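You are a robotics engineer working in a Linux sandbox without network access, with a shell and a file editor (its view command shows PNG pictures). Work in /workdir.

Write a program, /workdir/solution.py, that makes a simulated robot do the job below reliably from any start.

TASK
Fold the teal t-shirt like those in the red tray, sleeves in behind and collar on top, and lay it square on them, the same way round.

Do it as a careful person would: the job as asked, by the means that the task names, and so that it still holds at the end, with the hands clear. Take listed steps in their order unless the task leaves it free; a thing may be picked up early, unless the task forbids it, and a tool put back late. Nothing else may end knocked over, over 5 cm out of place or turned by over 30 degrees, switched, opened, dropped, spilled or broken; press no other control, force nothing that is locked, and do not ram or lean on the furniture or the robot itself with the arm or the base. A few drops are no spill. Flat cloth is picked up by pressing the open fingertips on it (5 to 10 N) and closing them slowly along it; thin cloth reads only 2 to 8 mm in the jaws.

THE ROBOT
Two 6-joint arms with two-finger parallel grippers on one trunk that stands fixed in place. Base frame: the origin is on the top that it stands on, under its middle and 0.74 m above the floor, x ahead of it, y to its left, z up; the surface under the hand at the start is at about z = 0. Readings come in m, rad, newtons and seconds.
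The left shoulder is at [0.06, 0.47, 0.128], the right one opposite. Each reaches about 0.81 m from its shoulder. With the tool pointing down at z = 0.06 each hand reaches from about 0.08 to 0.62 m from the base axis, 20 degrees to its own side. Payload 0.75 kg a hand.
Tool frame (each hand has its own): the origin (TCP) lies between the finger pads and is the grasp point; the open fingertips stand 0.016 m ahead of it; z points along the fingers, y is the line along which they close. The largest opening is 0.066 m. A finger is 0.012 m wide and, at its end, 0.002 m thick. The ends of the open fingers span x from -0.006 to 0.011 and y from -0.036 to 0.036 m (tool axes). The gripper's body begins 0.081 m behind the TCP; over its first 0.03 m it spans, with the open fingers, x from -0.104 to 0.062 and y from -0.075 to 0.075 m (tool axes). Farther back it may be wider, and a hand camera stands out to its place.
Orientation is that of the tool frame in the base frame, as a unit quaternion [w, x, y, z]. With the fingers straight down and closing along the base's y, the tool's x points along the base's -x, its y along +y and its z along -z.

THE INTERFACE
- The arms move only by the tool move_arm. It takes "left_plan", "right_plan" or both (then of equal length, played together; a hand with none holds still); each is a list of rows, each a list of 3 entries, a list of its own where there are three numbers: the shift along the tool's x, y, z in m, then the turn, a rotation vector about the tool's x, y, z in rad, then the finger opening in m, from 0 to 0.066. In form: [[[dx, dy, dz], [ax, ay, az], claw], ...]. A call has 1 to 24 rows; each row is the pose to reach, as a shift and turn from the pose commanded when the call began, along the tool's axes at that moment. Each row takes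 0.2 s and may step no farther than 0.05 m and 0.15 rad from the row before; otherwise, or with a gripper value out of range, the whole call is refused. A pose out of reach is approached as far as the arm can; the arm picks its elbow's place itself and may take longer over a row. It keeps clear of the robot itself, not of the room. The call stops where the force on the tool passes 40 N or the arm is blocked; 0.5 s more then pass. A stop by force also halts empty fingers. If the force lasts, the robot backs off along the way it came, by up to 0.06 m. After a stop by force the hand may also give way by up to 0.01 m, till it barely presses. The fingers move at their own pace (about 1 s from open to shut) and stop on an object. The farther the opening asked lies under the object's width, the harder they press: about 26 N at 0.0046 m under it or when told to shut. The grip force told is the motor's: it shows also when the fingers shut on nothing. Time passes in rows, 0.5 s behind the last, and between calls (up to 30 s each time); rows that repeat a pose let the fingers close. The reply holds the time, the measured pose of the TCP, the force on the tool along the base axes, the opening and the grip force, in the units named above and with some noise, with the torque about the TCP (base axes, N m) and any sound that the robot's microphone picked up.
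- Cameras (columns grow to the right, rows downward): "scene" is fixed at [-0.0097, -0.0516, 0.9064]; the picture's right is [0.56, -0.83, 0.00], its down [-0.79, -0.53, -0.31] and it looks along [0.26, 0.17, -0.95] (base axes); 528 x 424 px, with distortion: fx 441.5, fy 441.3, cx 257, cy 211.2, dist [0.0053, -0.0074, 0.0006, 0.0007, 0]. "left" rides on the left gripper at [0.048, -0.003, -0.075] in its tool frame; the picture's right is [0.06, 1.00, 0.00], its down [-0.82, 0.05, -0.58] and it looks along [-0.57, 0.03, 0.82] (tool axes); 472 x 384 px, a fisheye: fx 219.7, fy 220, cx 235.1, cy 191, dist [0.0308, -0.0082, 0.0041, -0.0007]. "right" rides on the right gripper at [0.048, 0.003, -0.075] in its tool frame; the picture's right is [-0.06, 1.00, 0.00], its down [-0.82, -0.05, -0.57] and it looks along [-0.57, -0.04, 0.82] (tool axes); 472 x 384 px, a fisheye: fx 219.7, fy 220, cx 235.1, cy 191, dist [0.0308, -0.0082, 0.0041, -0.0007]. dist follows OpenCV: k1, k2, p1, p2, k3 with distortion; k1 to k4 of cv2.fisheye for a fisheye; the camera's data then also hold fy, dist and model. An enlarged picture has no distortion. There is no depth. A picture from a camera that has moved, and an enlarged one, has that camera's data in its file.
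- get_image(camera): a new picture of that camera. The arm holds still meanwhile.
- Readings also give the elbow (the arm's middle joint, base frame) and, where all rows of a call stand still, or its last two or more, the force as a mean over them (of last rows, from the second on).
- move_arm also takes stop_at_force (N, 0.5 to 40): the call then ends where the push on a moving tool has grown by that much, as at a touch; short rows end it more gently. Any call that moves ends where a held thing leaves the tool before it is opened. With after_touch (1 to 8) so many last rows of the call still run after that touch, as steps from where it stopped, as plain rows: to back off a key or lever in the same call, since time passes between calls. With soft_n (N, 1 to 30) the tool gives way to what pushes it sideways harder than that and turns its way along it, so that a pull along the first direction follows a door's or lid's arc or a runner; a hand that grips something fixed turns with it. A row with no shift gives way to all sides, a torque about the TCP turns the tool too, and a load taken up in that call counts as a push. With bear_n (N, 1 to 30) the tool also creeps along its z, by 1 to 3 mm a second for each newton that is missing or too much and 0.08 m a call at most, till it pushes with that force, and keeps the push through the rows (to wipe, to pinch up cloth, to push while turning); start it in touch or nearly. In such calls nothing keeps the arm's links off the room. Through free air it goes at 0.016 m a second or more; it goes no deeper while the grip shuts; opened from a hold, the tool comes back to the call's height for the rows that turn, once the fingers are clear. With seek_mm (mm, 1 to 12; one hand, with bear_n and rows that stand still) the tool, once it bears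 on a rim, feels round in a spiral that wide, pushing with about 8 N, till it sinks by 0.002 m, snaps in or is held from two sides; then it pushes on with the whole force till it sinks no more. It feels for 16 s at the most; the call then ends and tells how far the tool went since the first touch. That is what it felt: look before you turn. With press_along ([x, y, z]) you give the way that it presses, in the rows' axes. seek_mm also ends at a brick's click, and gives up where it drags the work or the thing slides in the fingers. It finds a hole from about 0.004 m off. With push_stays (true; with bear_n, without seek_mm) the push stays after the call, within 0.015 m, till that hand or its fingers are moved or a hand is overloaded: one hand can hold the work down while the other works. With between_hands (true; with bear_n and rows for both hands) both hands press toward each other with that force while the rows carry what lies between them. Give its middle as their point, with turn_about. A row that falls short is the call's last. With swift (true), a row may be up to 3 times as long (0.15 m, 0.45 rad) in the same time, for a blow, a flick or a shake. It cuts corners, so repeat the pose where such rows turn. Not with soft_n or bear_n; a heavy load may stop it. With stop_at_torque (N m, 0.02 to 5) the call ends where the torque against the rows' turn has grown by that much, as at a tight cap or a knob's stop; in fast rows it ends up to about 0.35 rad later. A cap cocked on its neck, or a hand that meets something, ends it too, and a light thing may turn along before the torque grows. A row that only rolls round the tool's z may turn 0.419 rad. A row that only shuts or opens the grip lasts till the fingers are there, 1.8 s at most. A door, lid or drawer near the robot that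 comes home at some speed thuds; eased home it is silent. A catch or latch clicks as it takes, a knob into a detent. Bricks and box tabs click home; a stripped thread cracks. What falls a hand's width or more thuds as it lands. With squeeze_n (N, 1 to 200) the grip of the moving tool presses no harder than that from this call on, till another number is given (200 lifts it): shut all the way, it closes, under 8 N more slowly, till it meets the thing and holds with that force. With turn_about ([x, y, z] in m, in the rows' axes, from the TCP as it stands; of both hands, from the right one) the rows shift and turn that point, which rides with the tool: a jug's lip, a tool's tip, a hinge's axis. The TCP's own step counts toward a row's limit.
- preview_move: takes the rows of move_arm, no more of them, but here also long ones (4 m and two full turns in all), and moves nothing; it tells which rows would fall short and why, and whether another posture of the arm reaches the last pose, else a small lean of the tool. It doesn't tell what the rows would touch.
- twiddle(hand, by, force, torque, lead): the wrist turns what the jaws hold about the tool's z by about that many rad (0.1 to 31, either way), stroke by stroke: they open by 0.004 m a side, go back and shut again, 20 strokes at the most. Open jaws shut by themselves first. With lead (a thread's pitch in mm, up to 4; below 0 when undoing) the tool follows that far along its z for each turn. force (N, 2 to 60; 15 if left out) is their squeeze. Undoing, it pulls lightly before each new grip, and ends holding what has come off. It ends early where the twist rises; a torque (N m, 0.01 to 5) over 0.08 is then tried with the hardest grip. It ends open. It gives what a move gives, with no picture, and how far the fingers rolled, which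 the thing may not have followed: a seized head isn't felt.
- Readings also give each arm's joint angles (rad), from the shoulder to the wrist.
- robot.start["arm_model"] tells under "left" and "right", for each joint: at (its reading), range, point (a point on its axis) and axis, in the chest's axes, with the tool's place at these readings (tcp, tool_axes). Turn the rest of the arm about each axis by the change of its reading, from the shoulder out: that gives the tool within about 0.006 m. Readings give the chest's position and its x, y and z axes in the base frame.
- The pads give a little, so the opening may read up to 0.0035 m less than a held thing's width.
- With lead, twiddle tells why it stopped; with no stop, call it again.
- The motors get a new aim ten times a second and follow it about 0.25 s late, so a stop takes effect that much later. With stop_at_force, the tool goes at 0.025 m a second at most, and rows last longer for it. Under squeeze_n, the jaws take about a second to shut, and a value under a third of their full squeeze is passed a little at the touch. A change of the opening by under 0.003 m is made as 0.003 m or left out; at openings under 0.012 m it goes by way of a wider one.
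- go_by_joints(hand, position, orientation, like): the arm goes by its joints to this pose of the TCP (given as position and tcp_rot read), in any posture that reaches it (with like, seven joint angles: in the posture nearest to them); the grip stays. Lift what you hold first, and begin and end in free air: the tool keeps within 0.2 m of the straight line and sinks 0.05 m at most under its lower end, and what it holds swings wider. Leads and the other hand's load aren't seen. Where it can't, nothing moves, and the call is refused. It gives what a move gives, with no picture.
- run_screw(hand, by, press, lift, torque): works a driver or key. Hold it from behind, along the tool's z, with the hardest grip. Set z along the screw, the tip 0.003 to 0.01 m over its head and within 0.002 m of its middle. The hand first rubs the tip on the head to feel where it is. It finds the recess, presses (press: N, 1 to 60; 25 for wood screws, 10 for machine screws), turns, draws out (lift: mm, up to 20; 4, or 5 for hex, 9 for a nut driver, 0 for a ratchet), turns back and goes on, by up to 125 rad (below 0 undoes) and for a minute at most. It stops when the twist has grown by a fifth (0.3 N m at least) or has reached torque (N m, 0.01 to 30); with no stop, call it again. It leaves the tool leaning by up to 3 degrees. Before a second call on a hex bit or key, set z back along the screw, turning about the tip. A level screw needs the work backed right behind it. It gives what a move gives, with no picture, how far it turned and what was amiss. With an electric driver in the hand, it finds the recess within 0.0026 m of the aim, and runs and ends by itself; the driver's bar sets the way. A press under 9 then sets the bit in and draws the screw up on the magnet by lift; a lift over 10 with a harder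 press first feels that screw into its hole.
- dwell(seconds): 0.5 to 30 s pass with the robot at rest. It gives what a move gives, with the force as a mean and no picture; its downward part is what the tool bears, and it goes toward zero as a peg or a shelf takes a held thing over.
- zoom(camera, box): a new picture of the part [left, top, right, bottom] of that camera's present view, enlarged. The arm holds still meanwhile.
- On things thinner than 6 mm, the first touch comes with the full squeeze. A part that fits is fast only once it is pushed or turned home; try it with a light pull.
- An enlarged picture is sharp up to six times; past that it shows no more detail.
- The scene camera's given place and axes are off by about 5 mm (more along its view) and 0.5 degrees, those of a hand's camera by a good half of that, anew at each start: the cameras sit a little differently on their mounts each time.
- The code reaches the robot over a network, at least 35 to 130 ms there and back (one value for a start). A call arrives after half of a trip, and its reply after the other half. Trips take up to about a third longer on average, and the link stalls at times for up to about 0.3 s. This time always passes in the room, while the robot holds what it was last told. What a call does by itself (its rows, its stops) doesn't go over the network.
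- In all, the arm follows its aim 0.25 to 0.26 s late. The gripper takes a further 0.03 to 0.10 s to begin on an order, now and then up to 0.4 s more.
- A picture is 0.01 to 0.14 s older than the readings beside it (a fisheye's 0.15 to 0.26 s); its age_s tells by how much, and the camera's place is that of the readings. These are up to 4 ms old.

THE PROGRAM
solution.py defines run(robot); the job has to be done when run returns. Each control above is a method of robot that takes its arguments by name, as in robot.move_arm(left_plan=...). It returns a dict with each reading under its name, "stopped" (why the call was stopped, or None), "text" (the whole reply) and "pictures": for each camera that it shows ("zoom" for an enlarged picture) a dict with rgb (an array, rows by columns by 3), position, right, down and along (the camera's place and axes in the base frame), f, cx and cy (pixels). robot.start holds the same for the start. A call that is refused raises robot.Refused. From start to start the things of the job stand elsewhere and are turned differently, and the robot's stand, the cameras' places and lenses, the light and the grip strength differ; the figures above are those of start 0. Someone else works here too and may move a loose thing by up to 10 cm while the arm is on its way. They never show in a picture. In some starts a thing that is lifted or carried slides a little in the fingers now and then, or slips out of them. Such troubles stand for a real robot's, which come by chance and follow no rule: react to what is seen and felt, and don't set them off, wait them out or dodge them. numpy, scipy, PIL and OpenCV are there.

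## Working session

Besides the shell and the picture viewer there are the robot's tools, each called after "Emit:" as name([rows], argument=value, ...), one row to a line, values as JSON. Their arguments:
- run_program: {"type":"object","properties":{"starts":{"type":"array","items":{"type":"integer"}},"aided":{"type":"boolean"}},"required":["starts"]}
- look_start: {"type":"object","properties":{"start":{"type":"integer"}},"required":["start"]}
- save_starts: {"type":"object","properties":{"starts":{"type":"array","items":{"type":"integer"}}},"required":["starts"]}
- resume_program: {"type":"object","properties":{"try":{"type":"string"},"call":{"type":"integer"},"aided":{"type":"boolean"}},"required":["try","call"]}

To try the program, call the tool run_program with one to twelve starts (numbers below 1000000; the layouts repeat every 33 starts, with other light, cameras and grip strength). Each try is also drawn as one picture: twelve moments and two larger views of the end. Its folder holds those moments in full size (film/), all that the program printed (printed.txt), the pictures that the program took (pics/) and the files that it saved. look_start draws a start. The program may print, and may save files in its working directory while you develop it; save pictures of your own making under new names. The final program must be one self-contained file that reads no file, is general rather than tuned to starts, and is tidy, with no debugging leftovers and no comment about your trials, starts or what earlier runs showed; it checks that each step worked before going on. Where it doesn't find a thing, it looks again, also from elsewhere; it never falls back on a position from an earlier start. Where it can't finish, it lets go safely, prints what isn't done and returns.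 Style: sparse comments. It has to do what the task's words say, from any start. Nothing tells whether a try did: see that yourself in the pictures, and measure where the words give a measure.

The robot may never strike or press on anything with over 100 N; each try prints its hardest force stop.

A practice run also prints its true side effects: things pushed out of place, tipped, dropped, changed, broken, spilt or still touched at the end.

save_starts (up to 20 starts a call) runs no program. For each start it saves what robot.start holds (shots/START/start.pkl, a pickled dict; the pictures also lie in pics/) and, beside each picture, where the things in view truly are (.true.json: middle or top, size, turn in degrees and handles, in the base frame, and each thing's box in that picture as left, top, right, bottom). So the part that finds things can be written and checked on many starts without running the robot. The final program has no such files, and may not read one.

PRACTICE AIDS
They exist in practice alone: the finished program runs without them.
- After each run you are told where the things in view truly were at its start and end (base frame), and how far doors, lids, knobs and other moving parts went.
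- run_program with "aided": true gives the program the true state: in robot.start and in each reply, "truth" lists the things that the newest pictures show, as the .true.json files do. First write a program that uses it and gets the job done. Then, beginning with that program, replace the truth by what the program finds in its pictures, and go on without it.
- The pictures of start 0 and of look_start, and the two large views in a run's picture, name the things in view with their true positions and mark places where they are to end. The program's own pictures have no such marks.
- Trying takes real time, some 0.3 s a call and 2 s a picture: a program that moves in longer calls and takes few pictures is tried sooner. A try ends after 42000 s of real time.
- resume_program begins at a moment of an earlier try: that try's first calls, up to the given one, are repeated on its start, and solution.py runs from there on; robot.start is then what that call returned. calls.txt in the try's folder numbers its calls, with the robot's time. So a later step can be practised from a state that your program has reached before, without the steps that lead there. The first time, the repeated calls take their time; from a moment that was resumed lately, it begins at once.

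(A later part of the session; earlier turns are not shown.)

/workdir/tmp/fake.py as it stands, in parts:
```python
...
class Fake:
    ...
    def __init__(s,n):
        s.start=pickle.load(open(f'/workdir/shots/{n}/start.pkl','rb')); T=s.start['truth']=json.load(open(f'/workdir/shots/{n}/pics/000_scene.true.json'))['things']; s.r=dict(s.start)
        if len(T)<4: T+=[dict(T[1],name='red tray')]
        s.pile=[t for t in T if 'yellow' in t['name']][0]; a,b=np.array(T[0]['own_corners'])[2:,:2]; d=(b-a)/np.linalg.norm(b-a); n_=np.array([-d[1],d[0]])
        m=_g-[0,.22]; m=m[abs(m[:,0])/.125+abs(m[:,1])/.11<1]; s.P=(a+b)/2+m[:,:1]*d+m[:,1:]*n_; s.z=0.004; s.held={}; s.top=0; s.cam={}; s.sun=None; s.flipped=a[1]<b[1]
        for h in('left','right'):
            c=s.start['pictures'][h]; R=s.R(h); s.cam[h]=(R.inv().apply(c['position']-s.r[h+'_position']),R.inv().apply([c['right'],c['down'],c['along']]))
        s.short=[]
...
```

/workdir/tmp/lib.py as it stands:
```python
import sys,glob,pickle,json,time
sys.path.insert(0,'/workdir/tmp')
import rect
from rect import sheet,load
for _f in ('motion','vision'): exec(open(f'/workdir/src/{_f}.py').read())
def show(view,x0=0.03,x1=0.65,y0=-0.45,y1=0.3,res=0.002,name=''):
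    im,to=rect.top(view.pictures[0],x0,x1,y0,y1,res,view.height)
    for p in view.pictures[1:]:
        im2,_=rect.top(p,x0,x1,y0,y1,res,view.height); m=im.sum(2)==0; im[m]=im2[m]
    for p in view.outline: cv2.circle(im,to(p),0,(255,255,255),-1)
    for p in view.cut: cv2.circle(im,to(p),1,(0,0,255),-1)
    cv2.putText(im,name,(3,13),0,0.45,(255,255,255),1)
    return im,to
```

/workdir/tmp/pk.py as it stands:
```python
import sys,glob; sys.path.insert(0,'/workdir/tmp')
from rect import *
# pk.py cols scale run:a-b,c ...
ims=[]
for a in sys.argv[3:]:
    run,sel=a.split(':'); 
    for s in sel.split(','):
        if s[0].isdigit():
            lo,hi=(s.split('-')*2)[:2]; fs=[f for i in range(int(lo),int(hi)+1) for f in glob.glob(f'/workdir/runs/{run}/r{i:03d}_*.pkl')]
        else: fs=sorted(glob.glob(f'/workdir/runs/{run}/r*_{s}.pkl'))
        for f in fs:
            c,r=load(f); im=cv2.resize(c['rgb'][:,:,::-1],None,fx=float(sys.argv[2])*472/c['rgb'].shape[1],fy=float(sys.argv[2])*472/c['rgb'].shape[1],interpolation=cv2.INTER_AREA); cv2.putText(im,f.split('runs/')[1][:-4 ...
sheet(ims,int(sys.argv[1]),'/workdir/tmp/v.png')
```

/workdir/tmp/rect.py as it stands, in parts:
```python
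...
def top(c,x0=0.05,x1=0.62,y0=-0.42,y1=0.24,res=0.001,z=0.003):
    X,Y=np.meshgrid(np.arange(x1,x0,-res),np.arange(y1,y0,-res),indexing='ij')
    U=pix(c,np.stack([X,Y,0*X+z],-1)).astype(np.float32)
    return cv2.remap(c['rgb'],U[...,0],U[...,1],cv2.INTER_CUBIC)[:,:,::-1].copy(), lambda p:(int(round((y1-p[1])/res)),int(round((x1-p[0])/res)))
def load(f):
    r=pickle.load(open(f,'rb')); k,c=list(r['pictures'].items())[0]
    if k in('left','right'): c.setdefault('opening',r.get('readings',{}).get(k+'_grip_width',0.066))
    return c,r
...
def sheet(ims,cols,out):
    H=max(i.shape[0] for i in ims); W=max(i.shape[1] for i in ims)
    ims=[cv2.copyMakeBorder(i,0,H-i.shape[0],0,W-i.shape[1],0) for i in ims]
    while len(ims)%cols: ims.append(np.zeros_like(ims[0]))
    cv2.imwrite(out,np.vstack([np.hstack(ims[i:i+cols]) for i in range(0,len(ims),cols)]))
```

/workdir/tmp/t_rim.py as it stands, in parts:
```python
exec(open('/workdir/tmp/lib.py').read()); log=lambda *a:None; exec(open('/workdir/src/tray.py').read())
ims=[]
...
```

View /workdir/tmp/v.png

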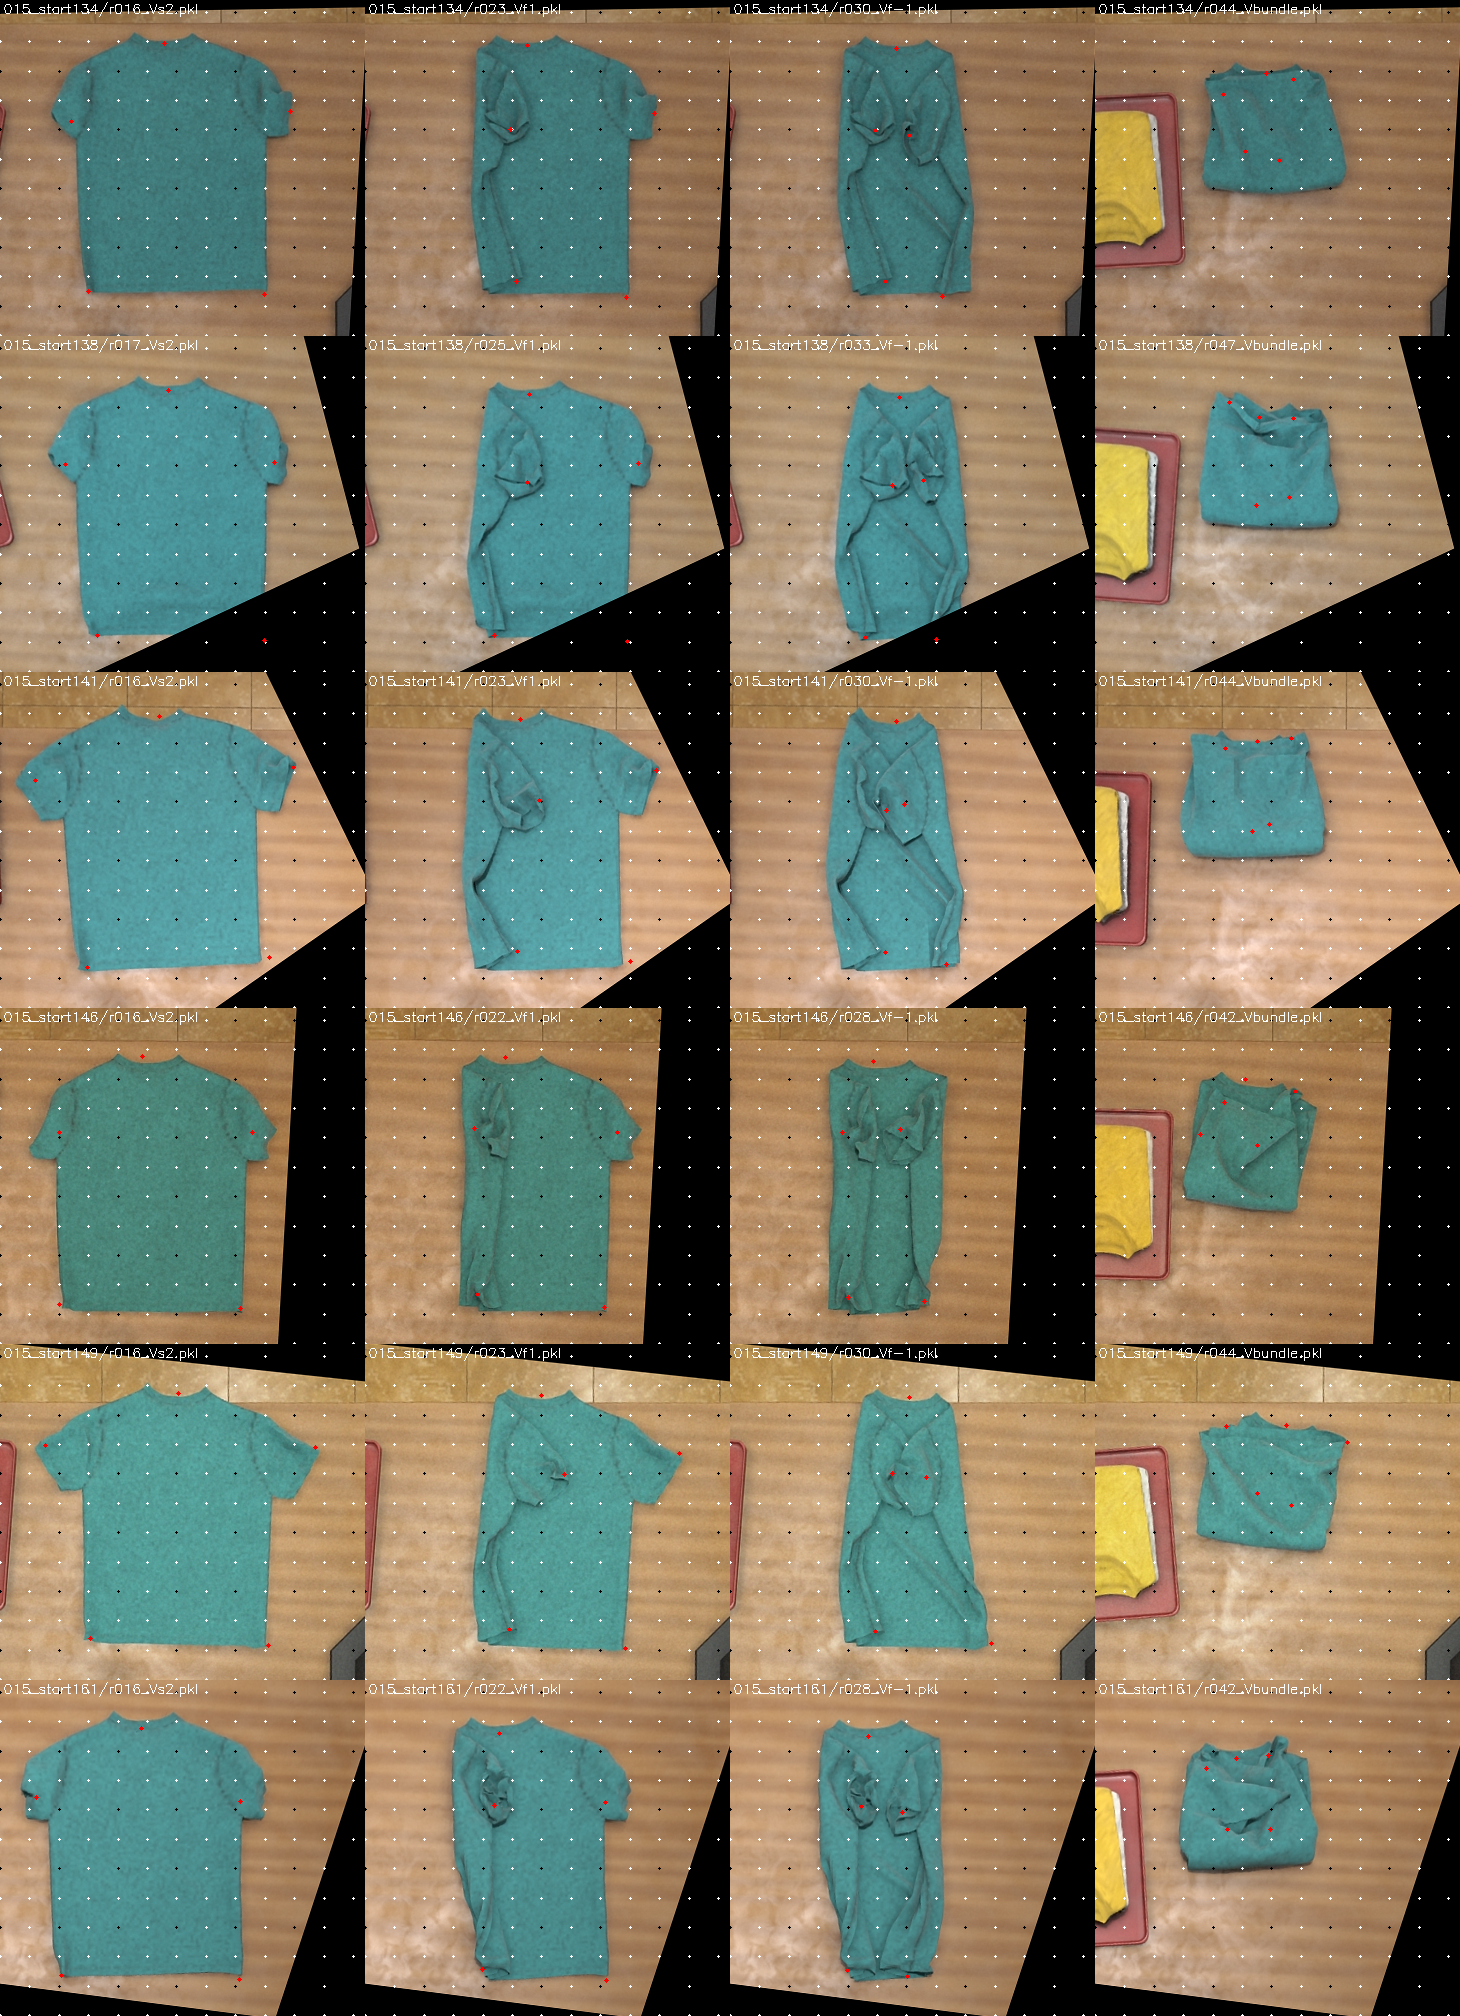

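```bash
cd /workdir; rm -f tmp/v.png; python3 tmp/pk.py 6 0.68 015_start134:45-49,57 015_start138:48-52,60 015_start141:45-49,58 015_start149:45-49,59 015_start146:43-47,55 015_start161:43-46; for s in 134 138 141 149 146 161; do echo == $s; head -1 runs/015_start$s/log.txt; grep -A13 "^bundle" runs/015_start$s/log.txt | grep -v pic | cut -c1-170; done
```

```text
== 134
{'side': 'twice', 'y': 0.1, 'hu': 0.025, 'su': 0.29, 'short': 0.03, 'inside': 0.016, 'opening': 0.056, 'tilt': 0.05}
bundle [ 0.396 -0.1  ] 0.7584676988775435 0.21762456899048022 0.1996042070496596
  mv111 t=147.4 w=1943 n=13  | l [0.482, -0.017, 0.062] e[0, 2, 0] r0 F[-8, 7, 0] g56.0/0 | r [0.477, -0.176, 0.054] e[-4, -4, -7] r1 F[-5, -1, 1] g56.3/0
  aim left [ 0.481 -0.024] [ 0.004 -0.01 ] 0.9
  aim right [ 0.48  -0.167] [0. 0.] 0.92
  mv114 t=149.1 w=1970 n=4  | l [0.488, -0.028, 0.033] e[5, -2, 22] r2 F[0, 1, 13] g56.3/1 | r [0.48, -0.174, 0.023] e[3, 1, 12] r2 F[-1, -3, 20] g57.1/2
   TEXT  79, 0.935, -1.515] right_elbow: [0.2542, -0.3841, 0.3479] left joints allow a turn about the tool's z of: [2.094, -4.014] right joints allow a turn about the too
  mv115 t=149.9 w=1992 n=1  | l [0.487, -0.027, 0.033] e[4, 0, 9] r2 F[-3, 2, 6] g55.7/0
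  mv116 t=154.0 w=2147 n=1  | l [0.481, -0.031, 0.035] e[-2, -4, 11] r1 F[-7, 5, 5] g4.9/16 | r [0.477, -0.167, 0.024] e[-1, 7, 13] r1 F[-4, -2, 20] g7.8/14
  mv119 t=156.7 w=2230 n=9  | l [0.366, -0.03, 0.285] e[2, 0, -16] r2 F[0, -2, -1] g4.3/15 | r [0.37, -0.167, 0.285] e[3, 2, -17] r2 F[0, 0, -2] g4.1/15
== 138
{'side': 'twice', 'y': 0.1, 'hu': 0.025, 'su': 0.3, 'short': 0.015, 'inside': 0.014, 'opening': 0.05, 'tilt': 0.1}
bundle [ 0.398 -0.094] -3.8800048593805987 0.21419732601023247 0.20090687782079505
  mv118 t=158.8 w=2018 n=13  | l [0.498, -0.016, 0.06] e[-1, 2, -1] r1 F[-8, 5, 2] g50.1/0 | r [0.476, -0.18, 0.055] e[-5, -4, -7] r2 F[-4, -1, 2] g50.4/0
  aim left [ 0.498 -0.025] [-0.006 -0.002] 0.93
  aim right [ 0.48  -0.171] [-0.006  0.   ] 0.93
  mv121 t=160.6 w=2041 n=4  | l [0.494, -0.018, 0.023] e[4, -1, 14] r1 F[2, 0, 7] g50.3/1 | r [0.474, -0.18, 0.024] e[2, -2, 13] r1 F[-8, -9, 22] g48.2/0
  mv122 t=163.3 w=2152 n=1  | l [0.488, -0.026, 0.025] e[-3, -9, 15] r2 F[-3, 1, 11] g4.1/23 | r [0.474, -0.173, 0.024] e[2, 5, 13] r2 F[-1, -2, 20] g6.2/16
  mv125 t=166.0 w=2230 n=9  | l [0.375, -0.018, 0.287] e[3, -1, -14] r2 F[5, -4, 1] g4.2/15 | r [0.366, -0.164, 0.285] e[3, 1, -16] r2 F[0, 1, -2] g5.0/14
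== 141
{'side': 'twice', 'y': 0.1, 'hu': 0.04, 'su': 0.315, 'short': 0.02, 'inside': 0.01, 'opening': 0.044, 'tilt': 0.1}
bundle [ 0.406 -0.068] 0.20416652835353333 0.2238806525733846 0.19508895111361313
  mv111 t=147.7 w=2035 n=13  | l [0.505, 0.013, 0.062] e[3, 0, 0] r1 F[-8, 5, 0] g43.8/0 | r [0.493, -0.151, 0.054] e[-8, -5, -8] r2 F[-4, -4, 1] g44.2/0
  aim left [0.5   0.007] [-0.006 -0.012] 0.87
  aim right [ 0.5   -0.142] [ 0.01  -0.004] 0.95
  mv114 t=149.8 w=2109 n=4  | l [0.497, -0.001, 0.021] e[5, -3, 11] r1 F[0, 1, 7] g43.8/0 | r [0.511, -0.146, 0.033] e[2, 8, 22] r2 F[-4, -2, 23] g44.4/1
   TEXT  1, 1.051, -1.396] right_elbow: [0.275, -0.3709, 0.321] left joints allow a turn about the tool's z of: [1.92, -4.014] right joints allow a turn about the tool's 
  mv115 t=150.6 w=2137 n=1  | r [0.51, -0.146, 0.033] e[1, 8, 9] r2 F[-3, 0, 13] g44.0/0
  mv116 t=153.7 w=2235 n=1  | l [0.494, -0.005, 0.021] e[2, -7, 10] r1 F[-5, 3, 6] g3.0/15 | r [0.507, -0.144, 0.034] e[-2, 10, 10] r1 F[-1, 0, 16] g6.0/19
  mv119 t=156.3 w=2324 n=9  | l [0.379, 0.001, 0.284] e[4, -2, -17] r2 F[1, -1, -2] g2.8/15 | r [0.377, -0.139, 0.282] e[1, 0, -19] r2 F[2, 2, -3] g5.6/15
== 149
{'side': 'twice', 'y': 0.1, 'hu': 0.025, 'su': 0.315, 'short': 0.025, 'inside': 0.014, 'opening': 0.05, 'tilt': 0.1}
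bundle [ 0.378 -0.093] -7.503428655854563 0.22155586983071796 0.2016889669177777
  mv114 t=157.4 w=2269 n=14  | l [0.468, -0.021, 0.061] e[0, 2, 0] r1 F[-8, 6, -1] g50.1/0 | r [0.452, -0.189, 0.056] e[-4, -5, -6] r1 F[-4, -2, 1] g49.8/0
  aim left [ 0.466 -0.029] [ 0.01  -0.004] 0.94
  aim right [ 0.455 -0.179] [-0.002 -0.002] 0.94
  mv117 t=159.0 w=2296 n=4  | l [0.475, -0.026, 0.022] e[0, -1, 12] r1 F[-1, 1, 6] g49.8/0 | r [0.452, -0.187, 0.018] e[2, 1, 7] r1 F[0, -2, 14] g50.4/2
  mv118 t=162.8 w=2427 n=1  | l [0.476, -0.028, 0.023] e[1, -4, 13] r1 F[0, 0, 9] g4.8/14 | r [0.448, -0.18, 0.019] e[-2, 8, 8] r1 F[-5, -2, 16] g4.5/17
  mv121 t=165.4 w=2514 n=9  | l [0.363, -0.014, 0.284] e[5, -2, -17] r2 F[1, 0, -2] g4.2/12 | r [0.341, -0.165, 0.287] e[3, 1, -15] r2 F[1, 1, -2] g3.6/15
== 146
{'side': 'two', 'y': 0.055, 'hu': 0, 'su': 0.3, 'short': 0.025, 'inside': 0.012, 'opening': 0.05, 'tilt': 0}
bundle [ 0.384 -0.059] -9.594064714848427 0.19133147737844375 0.2026153975185868
  mv101 t=131.9 w=1753 n=14  | l [0.49, 0.004, 0.062] e[1, 1, 1] r1 F[-8, 6, 0] g49.9/0 | r [0.447, -0.154, 0.056] e[-1, -3, -6] r1 F[-2, -1, 1] g50.5/0
  aim left [ 0.488 -0.001] [0.014 0.   ] 0.95
  aim right [ 0.449 -0.146] [ 0.008 -0.004] 0.93
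  mv104 t=133.4 w=1776 n=4  | l [0.501, 0.002, 0.029] e[1, -3, 19] r1 F[-6, 6, 13] g50.5/1 | r [0.454, -0.154, 0.015] e[1, 2, 5] r1 F[0, 0, 11] g51.0/1
  mv105 t=134.1 w=1795 n=1  | l [0.501, 0.002, 0.029] e[1, -4, 9] r1 F[5, -3, 10] g50.2/2 | r [0.455, -0.154, 0.015] e[2, 3, 9] r1 F[-1, -2, 15] g51.0/1
  mv106 t=137.4 w=1874 n=1  | l [0.498, -0.0, 0.029] e[-1, -6, 9] r1 F[5, -5, 9] g2.9/16 | r [0.452, -0.148, 0.016] e[-1, 9, 10] r1 F[0, 2, 14] g3.5/14
  mv109 t=139.8 w=1929 n=9  | l [0.368, 0.024, 0.295] e[1, 0, -6] r1 F[-4, 4, -4] g2.9/16 | r [0.344, -0.129, 0.283] e[2, 2, -19] r2 F[0, 0, -3] g3.5/14
== 161
{'side': 'two', 'y': 0.055, 'hu': 0, 'su': 0.315, 'short': 0.02, 'inside': 0.014, 'opening': 0.05, 'tilt': 0.18}
bundle [ 0.4   -0.055] 3.729356736907815 0.21458979483004664 0.19666644296880126
  mv106 t=143.8 w=2071 n=13  | l [0.482, 0.032, 0.06] e[0, 2, -1] r1 F[-6, 4, 0] g49.9/0 | r [0.476, -0.134, 0.053] e[-5, -4, -8] r2 F[-5, -2, -1] g50.1/0
  aim left [0.48  0.025] [-0.01   0.012] 0.95
  aim right [ 0.478 -0.125] [ 0.    -0.004] 0.94
  mv109 t=145.5 w=2111 n=4  | l [0.47, 0.042, 0.018] e[1, -2, 8] r1 F[-1, 2, 12] g48.8/0 | r [0.476, -0.136, 0.019] e[-2, 0, 8] r1 F[-5, -6, 19] g48.3/0
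  mv110 t=148.7 w=2194 n=1  | l [0.472, 0.044, 0.014] e[3, -1, 4] r0 F[0, 0, 2] g0.0/26 | r [0.482, -0.139, 0.014] e[4, -3, 4] r1 F[2, 0, 9] g0.0/8
  mv111 t=149.6 w=2215 n=1  | l [0.467, 0.046, 0.018] e[-2, 2, -18] r2 F[1, -1, -4] g0.0/26 | r [0.472, -0.141, 0.015] e[-5, -5, -21] r2 F[2, 1, -3] g0.0/8
   TEXT   1.321, 0.632, 1.155, -1.377] right_elbow: [0.275, -0.3622, 0.316] left joints allow a turn about the tool's z of: [1.92, -4.014] right joints allow a turn about
  mv112 t=151.2 w=2251 n=1  | l [0.468, 0.046, 0.021] e[-1, 1, -14] r2 F[0, 0, -2] g58.4/0 | r [0.47, -0.139, 0.021] e[-7, -3, -15] r2 F[2, 1, 1] g57.5/0
  mv113 t=152.2 w=2277 n=2  | l [0.468, 0.04, 0.019] e[5, 2, 9] r1 F[-2, 3, 12] g57.3/0 | r [0.473, -0.138, 0.02] e[2, -7, 9] r1 F[-9, -10, 22] g55.2/0
  mv114 t=156.4 w=2385 n=1  | l [0.467, 0.039, 0.014] e[3, 0, 4] r0 F[1, 0, 1] g1.8/17 | r [0.482, -0.14, 0.014] e[11, -9, 3] r2 F[5, -2, 7] g0.0/2
```

View /workdir/tmp/v.png

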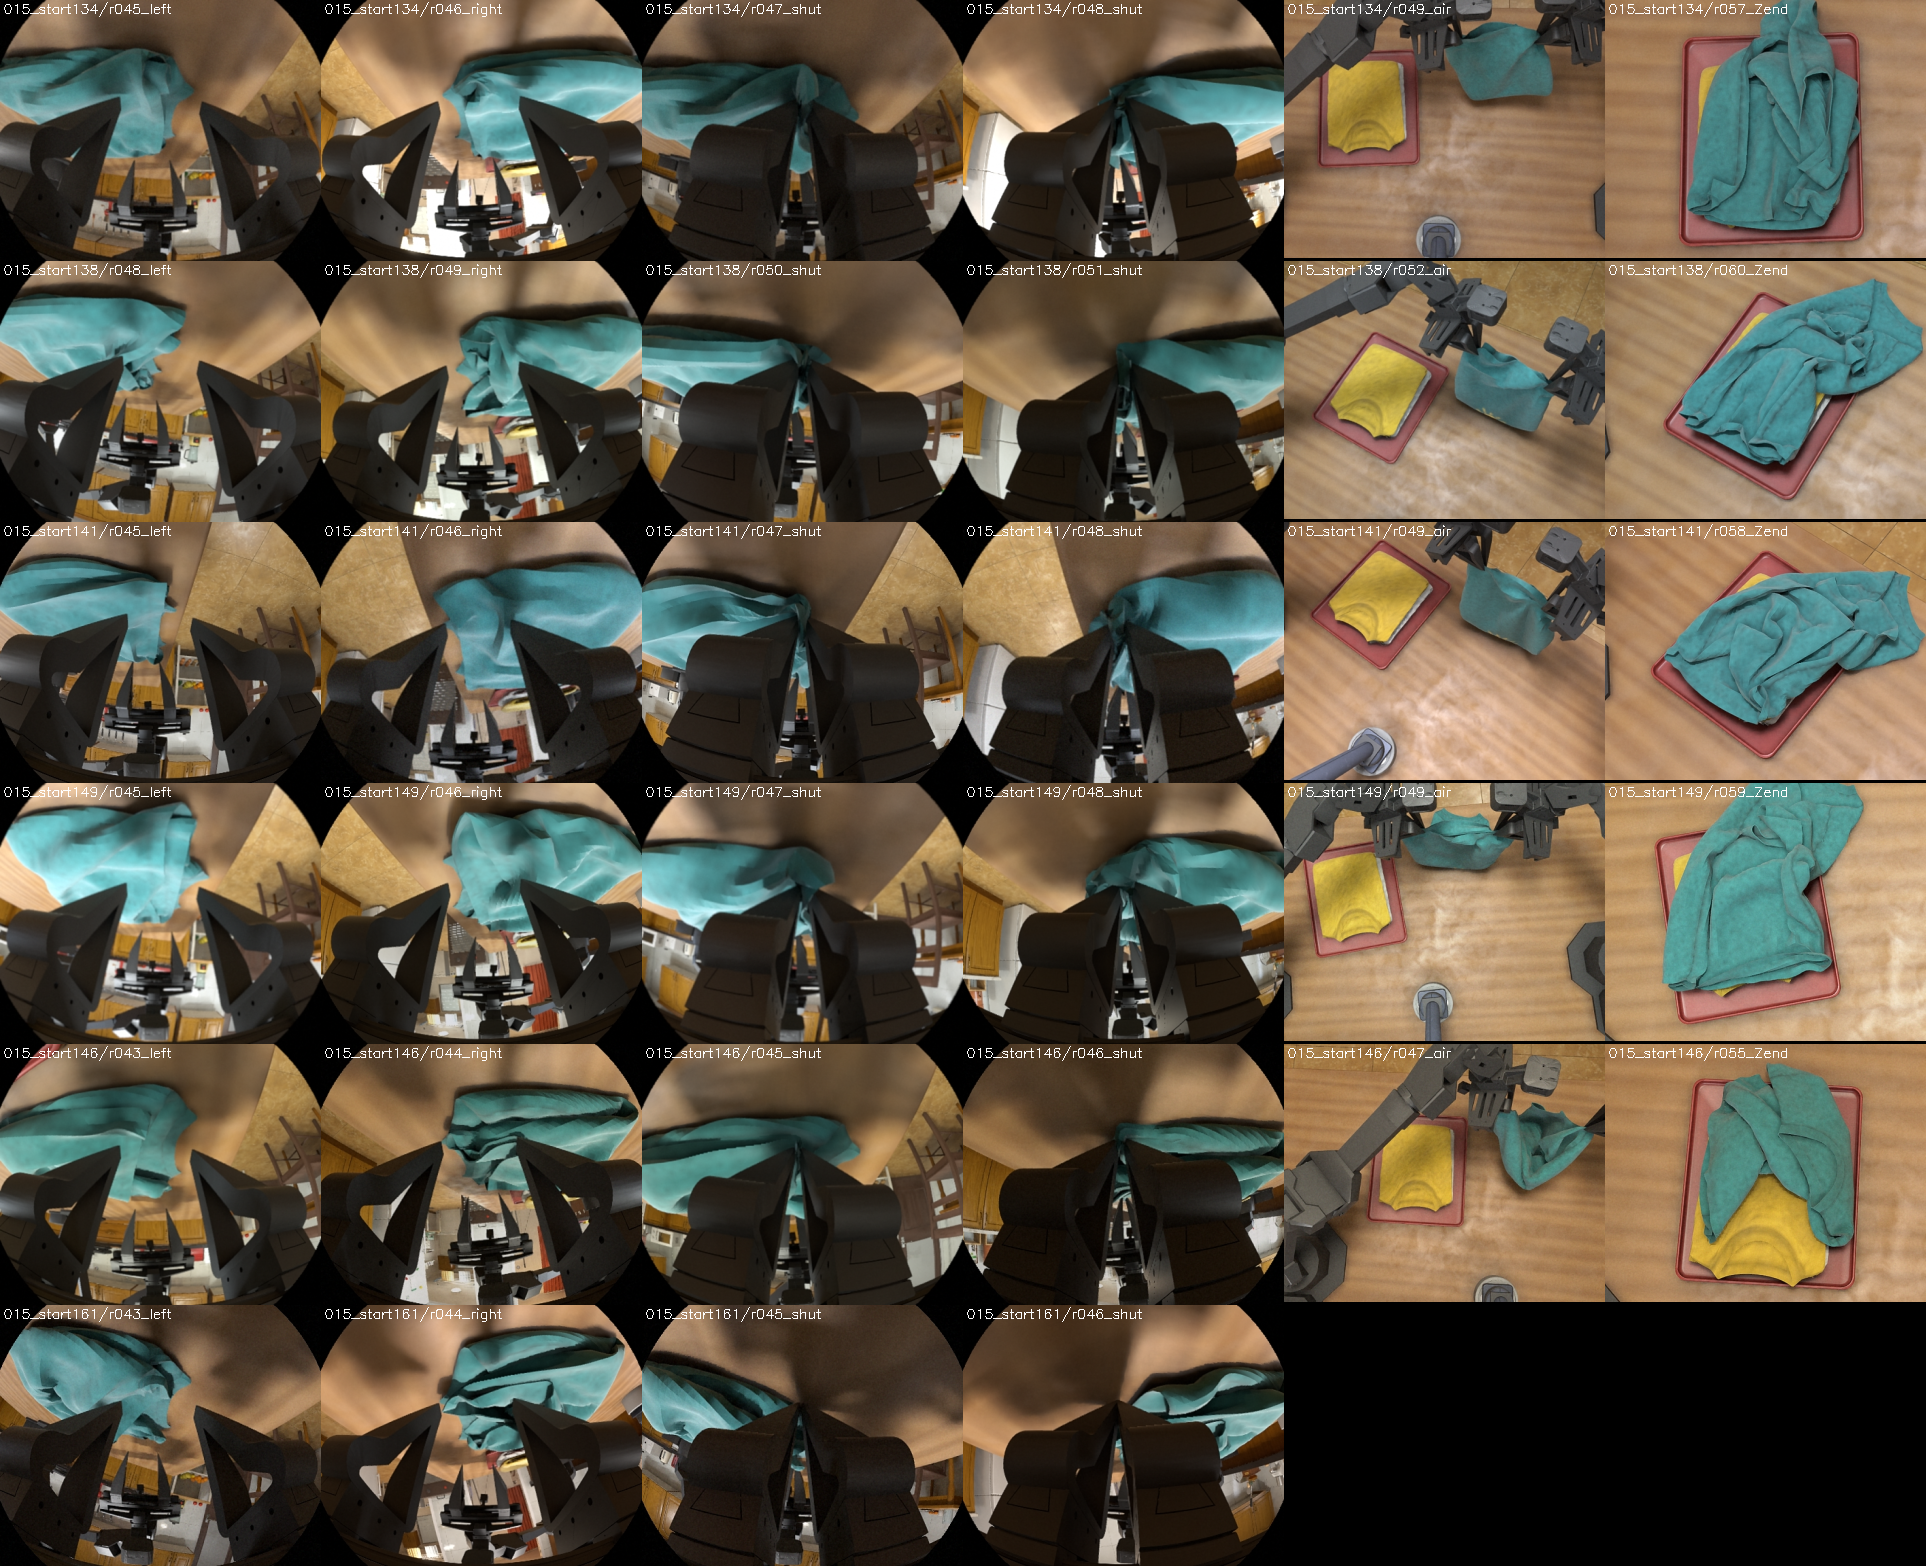

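```bash
cd /workdir
for d in runs/014_* runs/015_*; do echo == $d $(head -1 $d/log.txt | cut -c1-60); grep -h "edges\|^top\|^flat\|^hem" $d/log.txt | cut -c1-120 | tail -5; done; grep -h -A1 RESET runs/015_start134/log.txt | cut -c1-300; grep -B1 RESET runs/015_start134/log.txt | head -1
cat > tmp/t_edge.py <<'E'
exec(open('/workdir/tmp/lib.py').read())
ims=[]
for n in range(33):
    c=pickle.load(open(f'shots/{n}/start.pkl','rb'))['pictures']['scene']
    im,to=rect.top(c,.46,.68,-.3,.1,.0016,0); 
    for x in (.5,.55,.6): cv2.line(im,to((x,.1)),to((x,.06)),(255,255,255))
    cv2.putText(im,str(n),(3,13),0,0.45,(255,255,255),1); ims.append(im)
sheet(ims,7,'tmp/v.png')
E
rm -f tmp/v.png; python3 tmp/t_edge.py
```

```text
== runs/014_start103 {'rise': 0.36, 'lift': 0.2, 'short': 0.045, 'grasp': 'open',
hem 0.8739854
flat 0.004253807 sun 0.0 [ 0.119 -0.068] 0.06951815795552661
  edges 1 [0.114 0.101 0.092 0.089 0.093]
  edges -1 [0.098 0.097 0.094 0.094 0.094]
top 0.3440932381704105 0.4232850126200023 gap 0.15791770008456937
== runs/014_start108 {'rise': 0.3, 'lift': 0.2, 'short': 0.045, 'grasp': 'open',
hem 0.0
hem 0.9039947
flat 0.13568698 sun 0.0 [ 0.203 -0.083] 0.040397065140691614
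== runs/014_start114 {'rise': 0.3, 'lift': 0.2, 'short': 0.045, 'grasp': 'open',
== runs/014_start116 {'rise': 0.3, 'lift': 0.2, 'short': 0.045, 'grasp': 'open',
hem 0.96140915
flat 0.0053277705 sun 0.0 [ 0.12  -0.052] 0.03124101951203093
  edges 1 [0.075 0.084 0.095 0.096 0.1  ]
  edges -1 [0.064 0.063 0.082 0.091 0.093]
top 0.3210075801639124 0.4216581332659945 gap 0.0911372591205156
== runs/014_start128 {'rise': 0.3, 'lift': 0.14, 'short': 0.06, 'grasp': 'fold',
hem 0.99028367
flat 0.0046735154 sun 0.0 [ 0.126 -0.05 ] -0.020240531701375516
  edges 1 [0.086 0.09  0.092 0.092 0.091]
  edges -1 [0.098 0.099 0.091 0.089 0.088]
top 0.3615882634818885 0.42242429119757796 gap 0.14108862463005303
== runs/014_start129 {'rise': 0.36, 'lift': 0.17, 'short': 0.045, 'grasp': 'open'
hem 0.94350106
flat 0.0032316227 sun 0.0 [ 0.115 -0.059] 0.05168831557265962
  edges 1 [0.076 0.088 0.093 0.094 0.098]
  edges -1 [0.062 0.069 0.091 0.091 0.107]
top 0.3582690021754466 0.42543994538197805 gap 0.08935882720806045
== runs/015_start134 {'side': 'twice', 'y': 0.1, 'hu': 0.025, 'su': 0.29, 'short'
hem 0.9641992
flat 0.003172343 sun 0.0 [ 0.126 -0.096] 0.02836553738286889
  edges 1 [0.098 0.107 0.108 0.103 0.099]
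  edges -1 [0.113 0.117 0.114 0.104 0.096]
top 0.38023043353002056 0.42645171902926726 gap 0.1650757401921918
== runs/015_start138 {'side': 'twice', 'y': 0.1, 'hu': 0.025, 'su': 0.3, 'short':
hem 0.92919505
flat 0.0050706742 sun 0.0 [ 0.112 -0.09 ] -0.012967638657790935
  edges 1 [0.104 0.117 0.113 0.106 0.093]
  edges -1 [0.105 0.11  0.106 0.095 0.084]
top 0.3833663092948963 0.4231166007903862 gap 0.1613753388842298
== runs/015_start141 {'side': 'twice', 'y': 0.1, 'hu': 0.04, 'su': 0.315, 'short'
hem 0.9732474
flat 0.008481679 sun 0.0 [ 0.121 -0.085] 0.050031393708299204
  edges 1 [0.101 0.107 0.108 0.098 0.09 ]
  edges -1 [0.106 0.114 0.105 0.097 0.087]
top 0.3905524504536634 0.4346214666831717 gap 0.16430459518832705
== runs/015_start146 {'side': 'two', 'y': 0.055, 'hu': 0, 'su': 0.3, 'short': 0.0
hem 0.94605684
flat 0.0036316349 sun 0.0 [ 0.105 -0.055] -0.0015614727211608497
  edges 1 [0.096 0.093 0.087 0.087 0.093]
  edges -1 [0.082 0.094 0.104 0.104 0.11 ]
top 0.387257302526593 0.42196777212330805 gap 0.13109538512091107
== runs/015_start149 {'side': 'twice', 'y': 0.1, 'hu': 0.025, 'su': 0.315, 'short
hem 0.96684647
flat 0.0049711037 sun 0.0 [ 0.11  -0.095] -0.022672024340507864
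  edges 1 [0.105 0.114 0.105 0.097 0.09 ]
  edges -1 [0.14  0.121 0.102 0.09  0.079]
top 0.3720199853772556 0.42731308330376716 gap 0.20371057900855322
== runs/015_start161 {'side': 'two', 'y': 0.055, 'hu': 0, 'su': 0.315, 'short': 0
hem 0.96367735
flat 0.00538074 sun 0.0 [ 0.122 -0.051] 0.023272110388316607
  edges 1 [0.062 0.068 0.096 0.096 0.094]
  edges -1 [0.093 0.111 0.111 0.111 0.113]
top 0.3814248997558179 0.423775772885694 gap 0.12301625908797582
   RESET time_s: 4.2
left_position: [0.2497, 0.4803, 0.199]
  mv3 t=4.2 w=9 n=1  | r [0.249, -0.52, 0.2] e[-1, 0, -1] r1 F[0, 0, 2] g66.1/0
```

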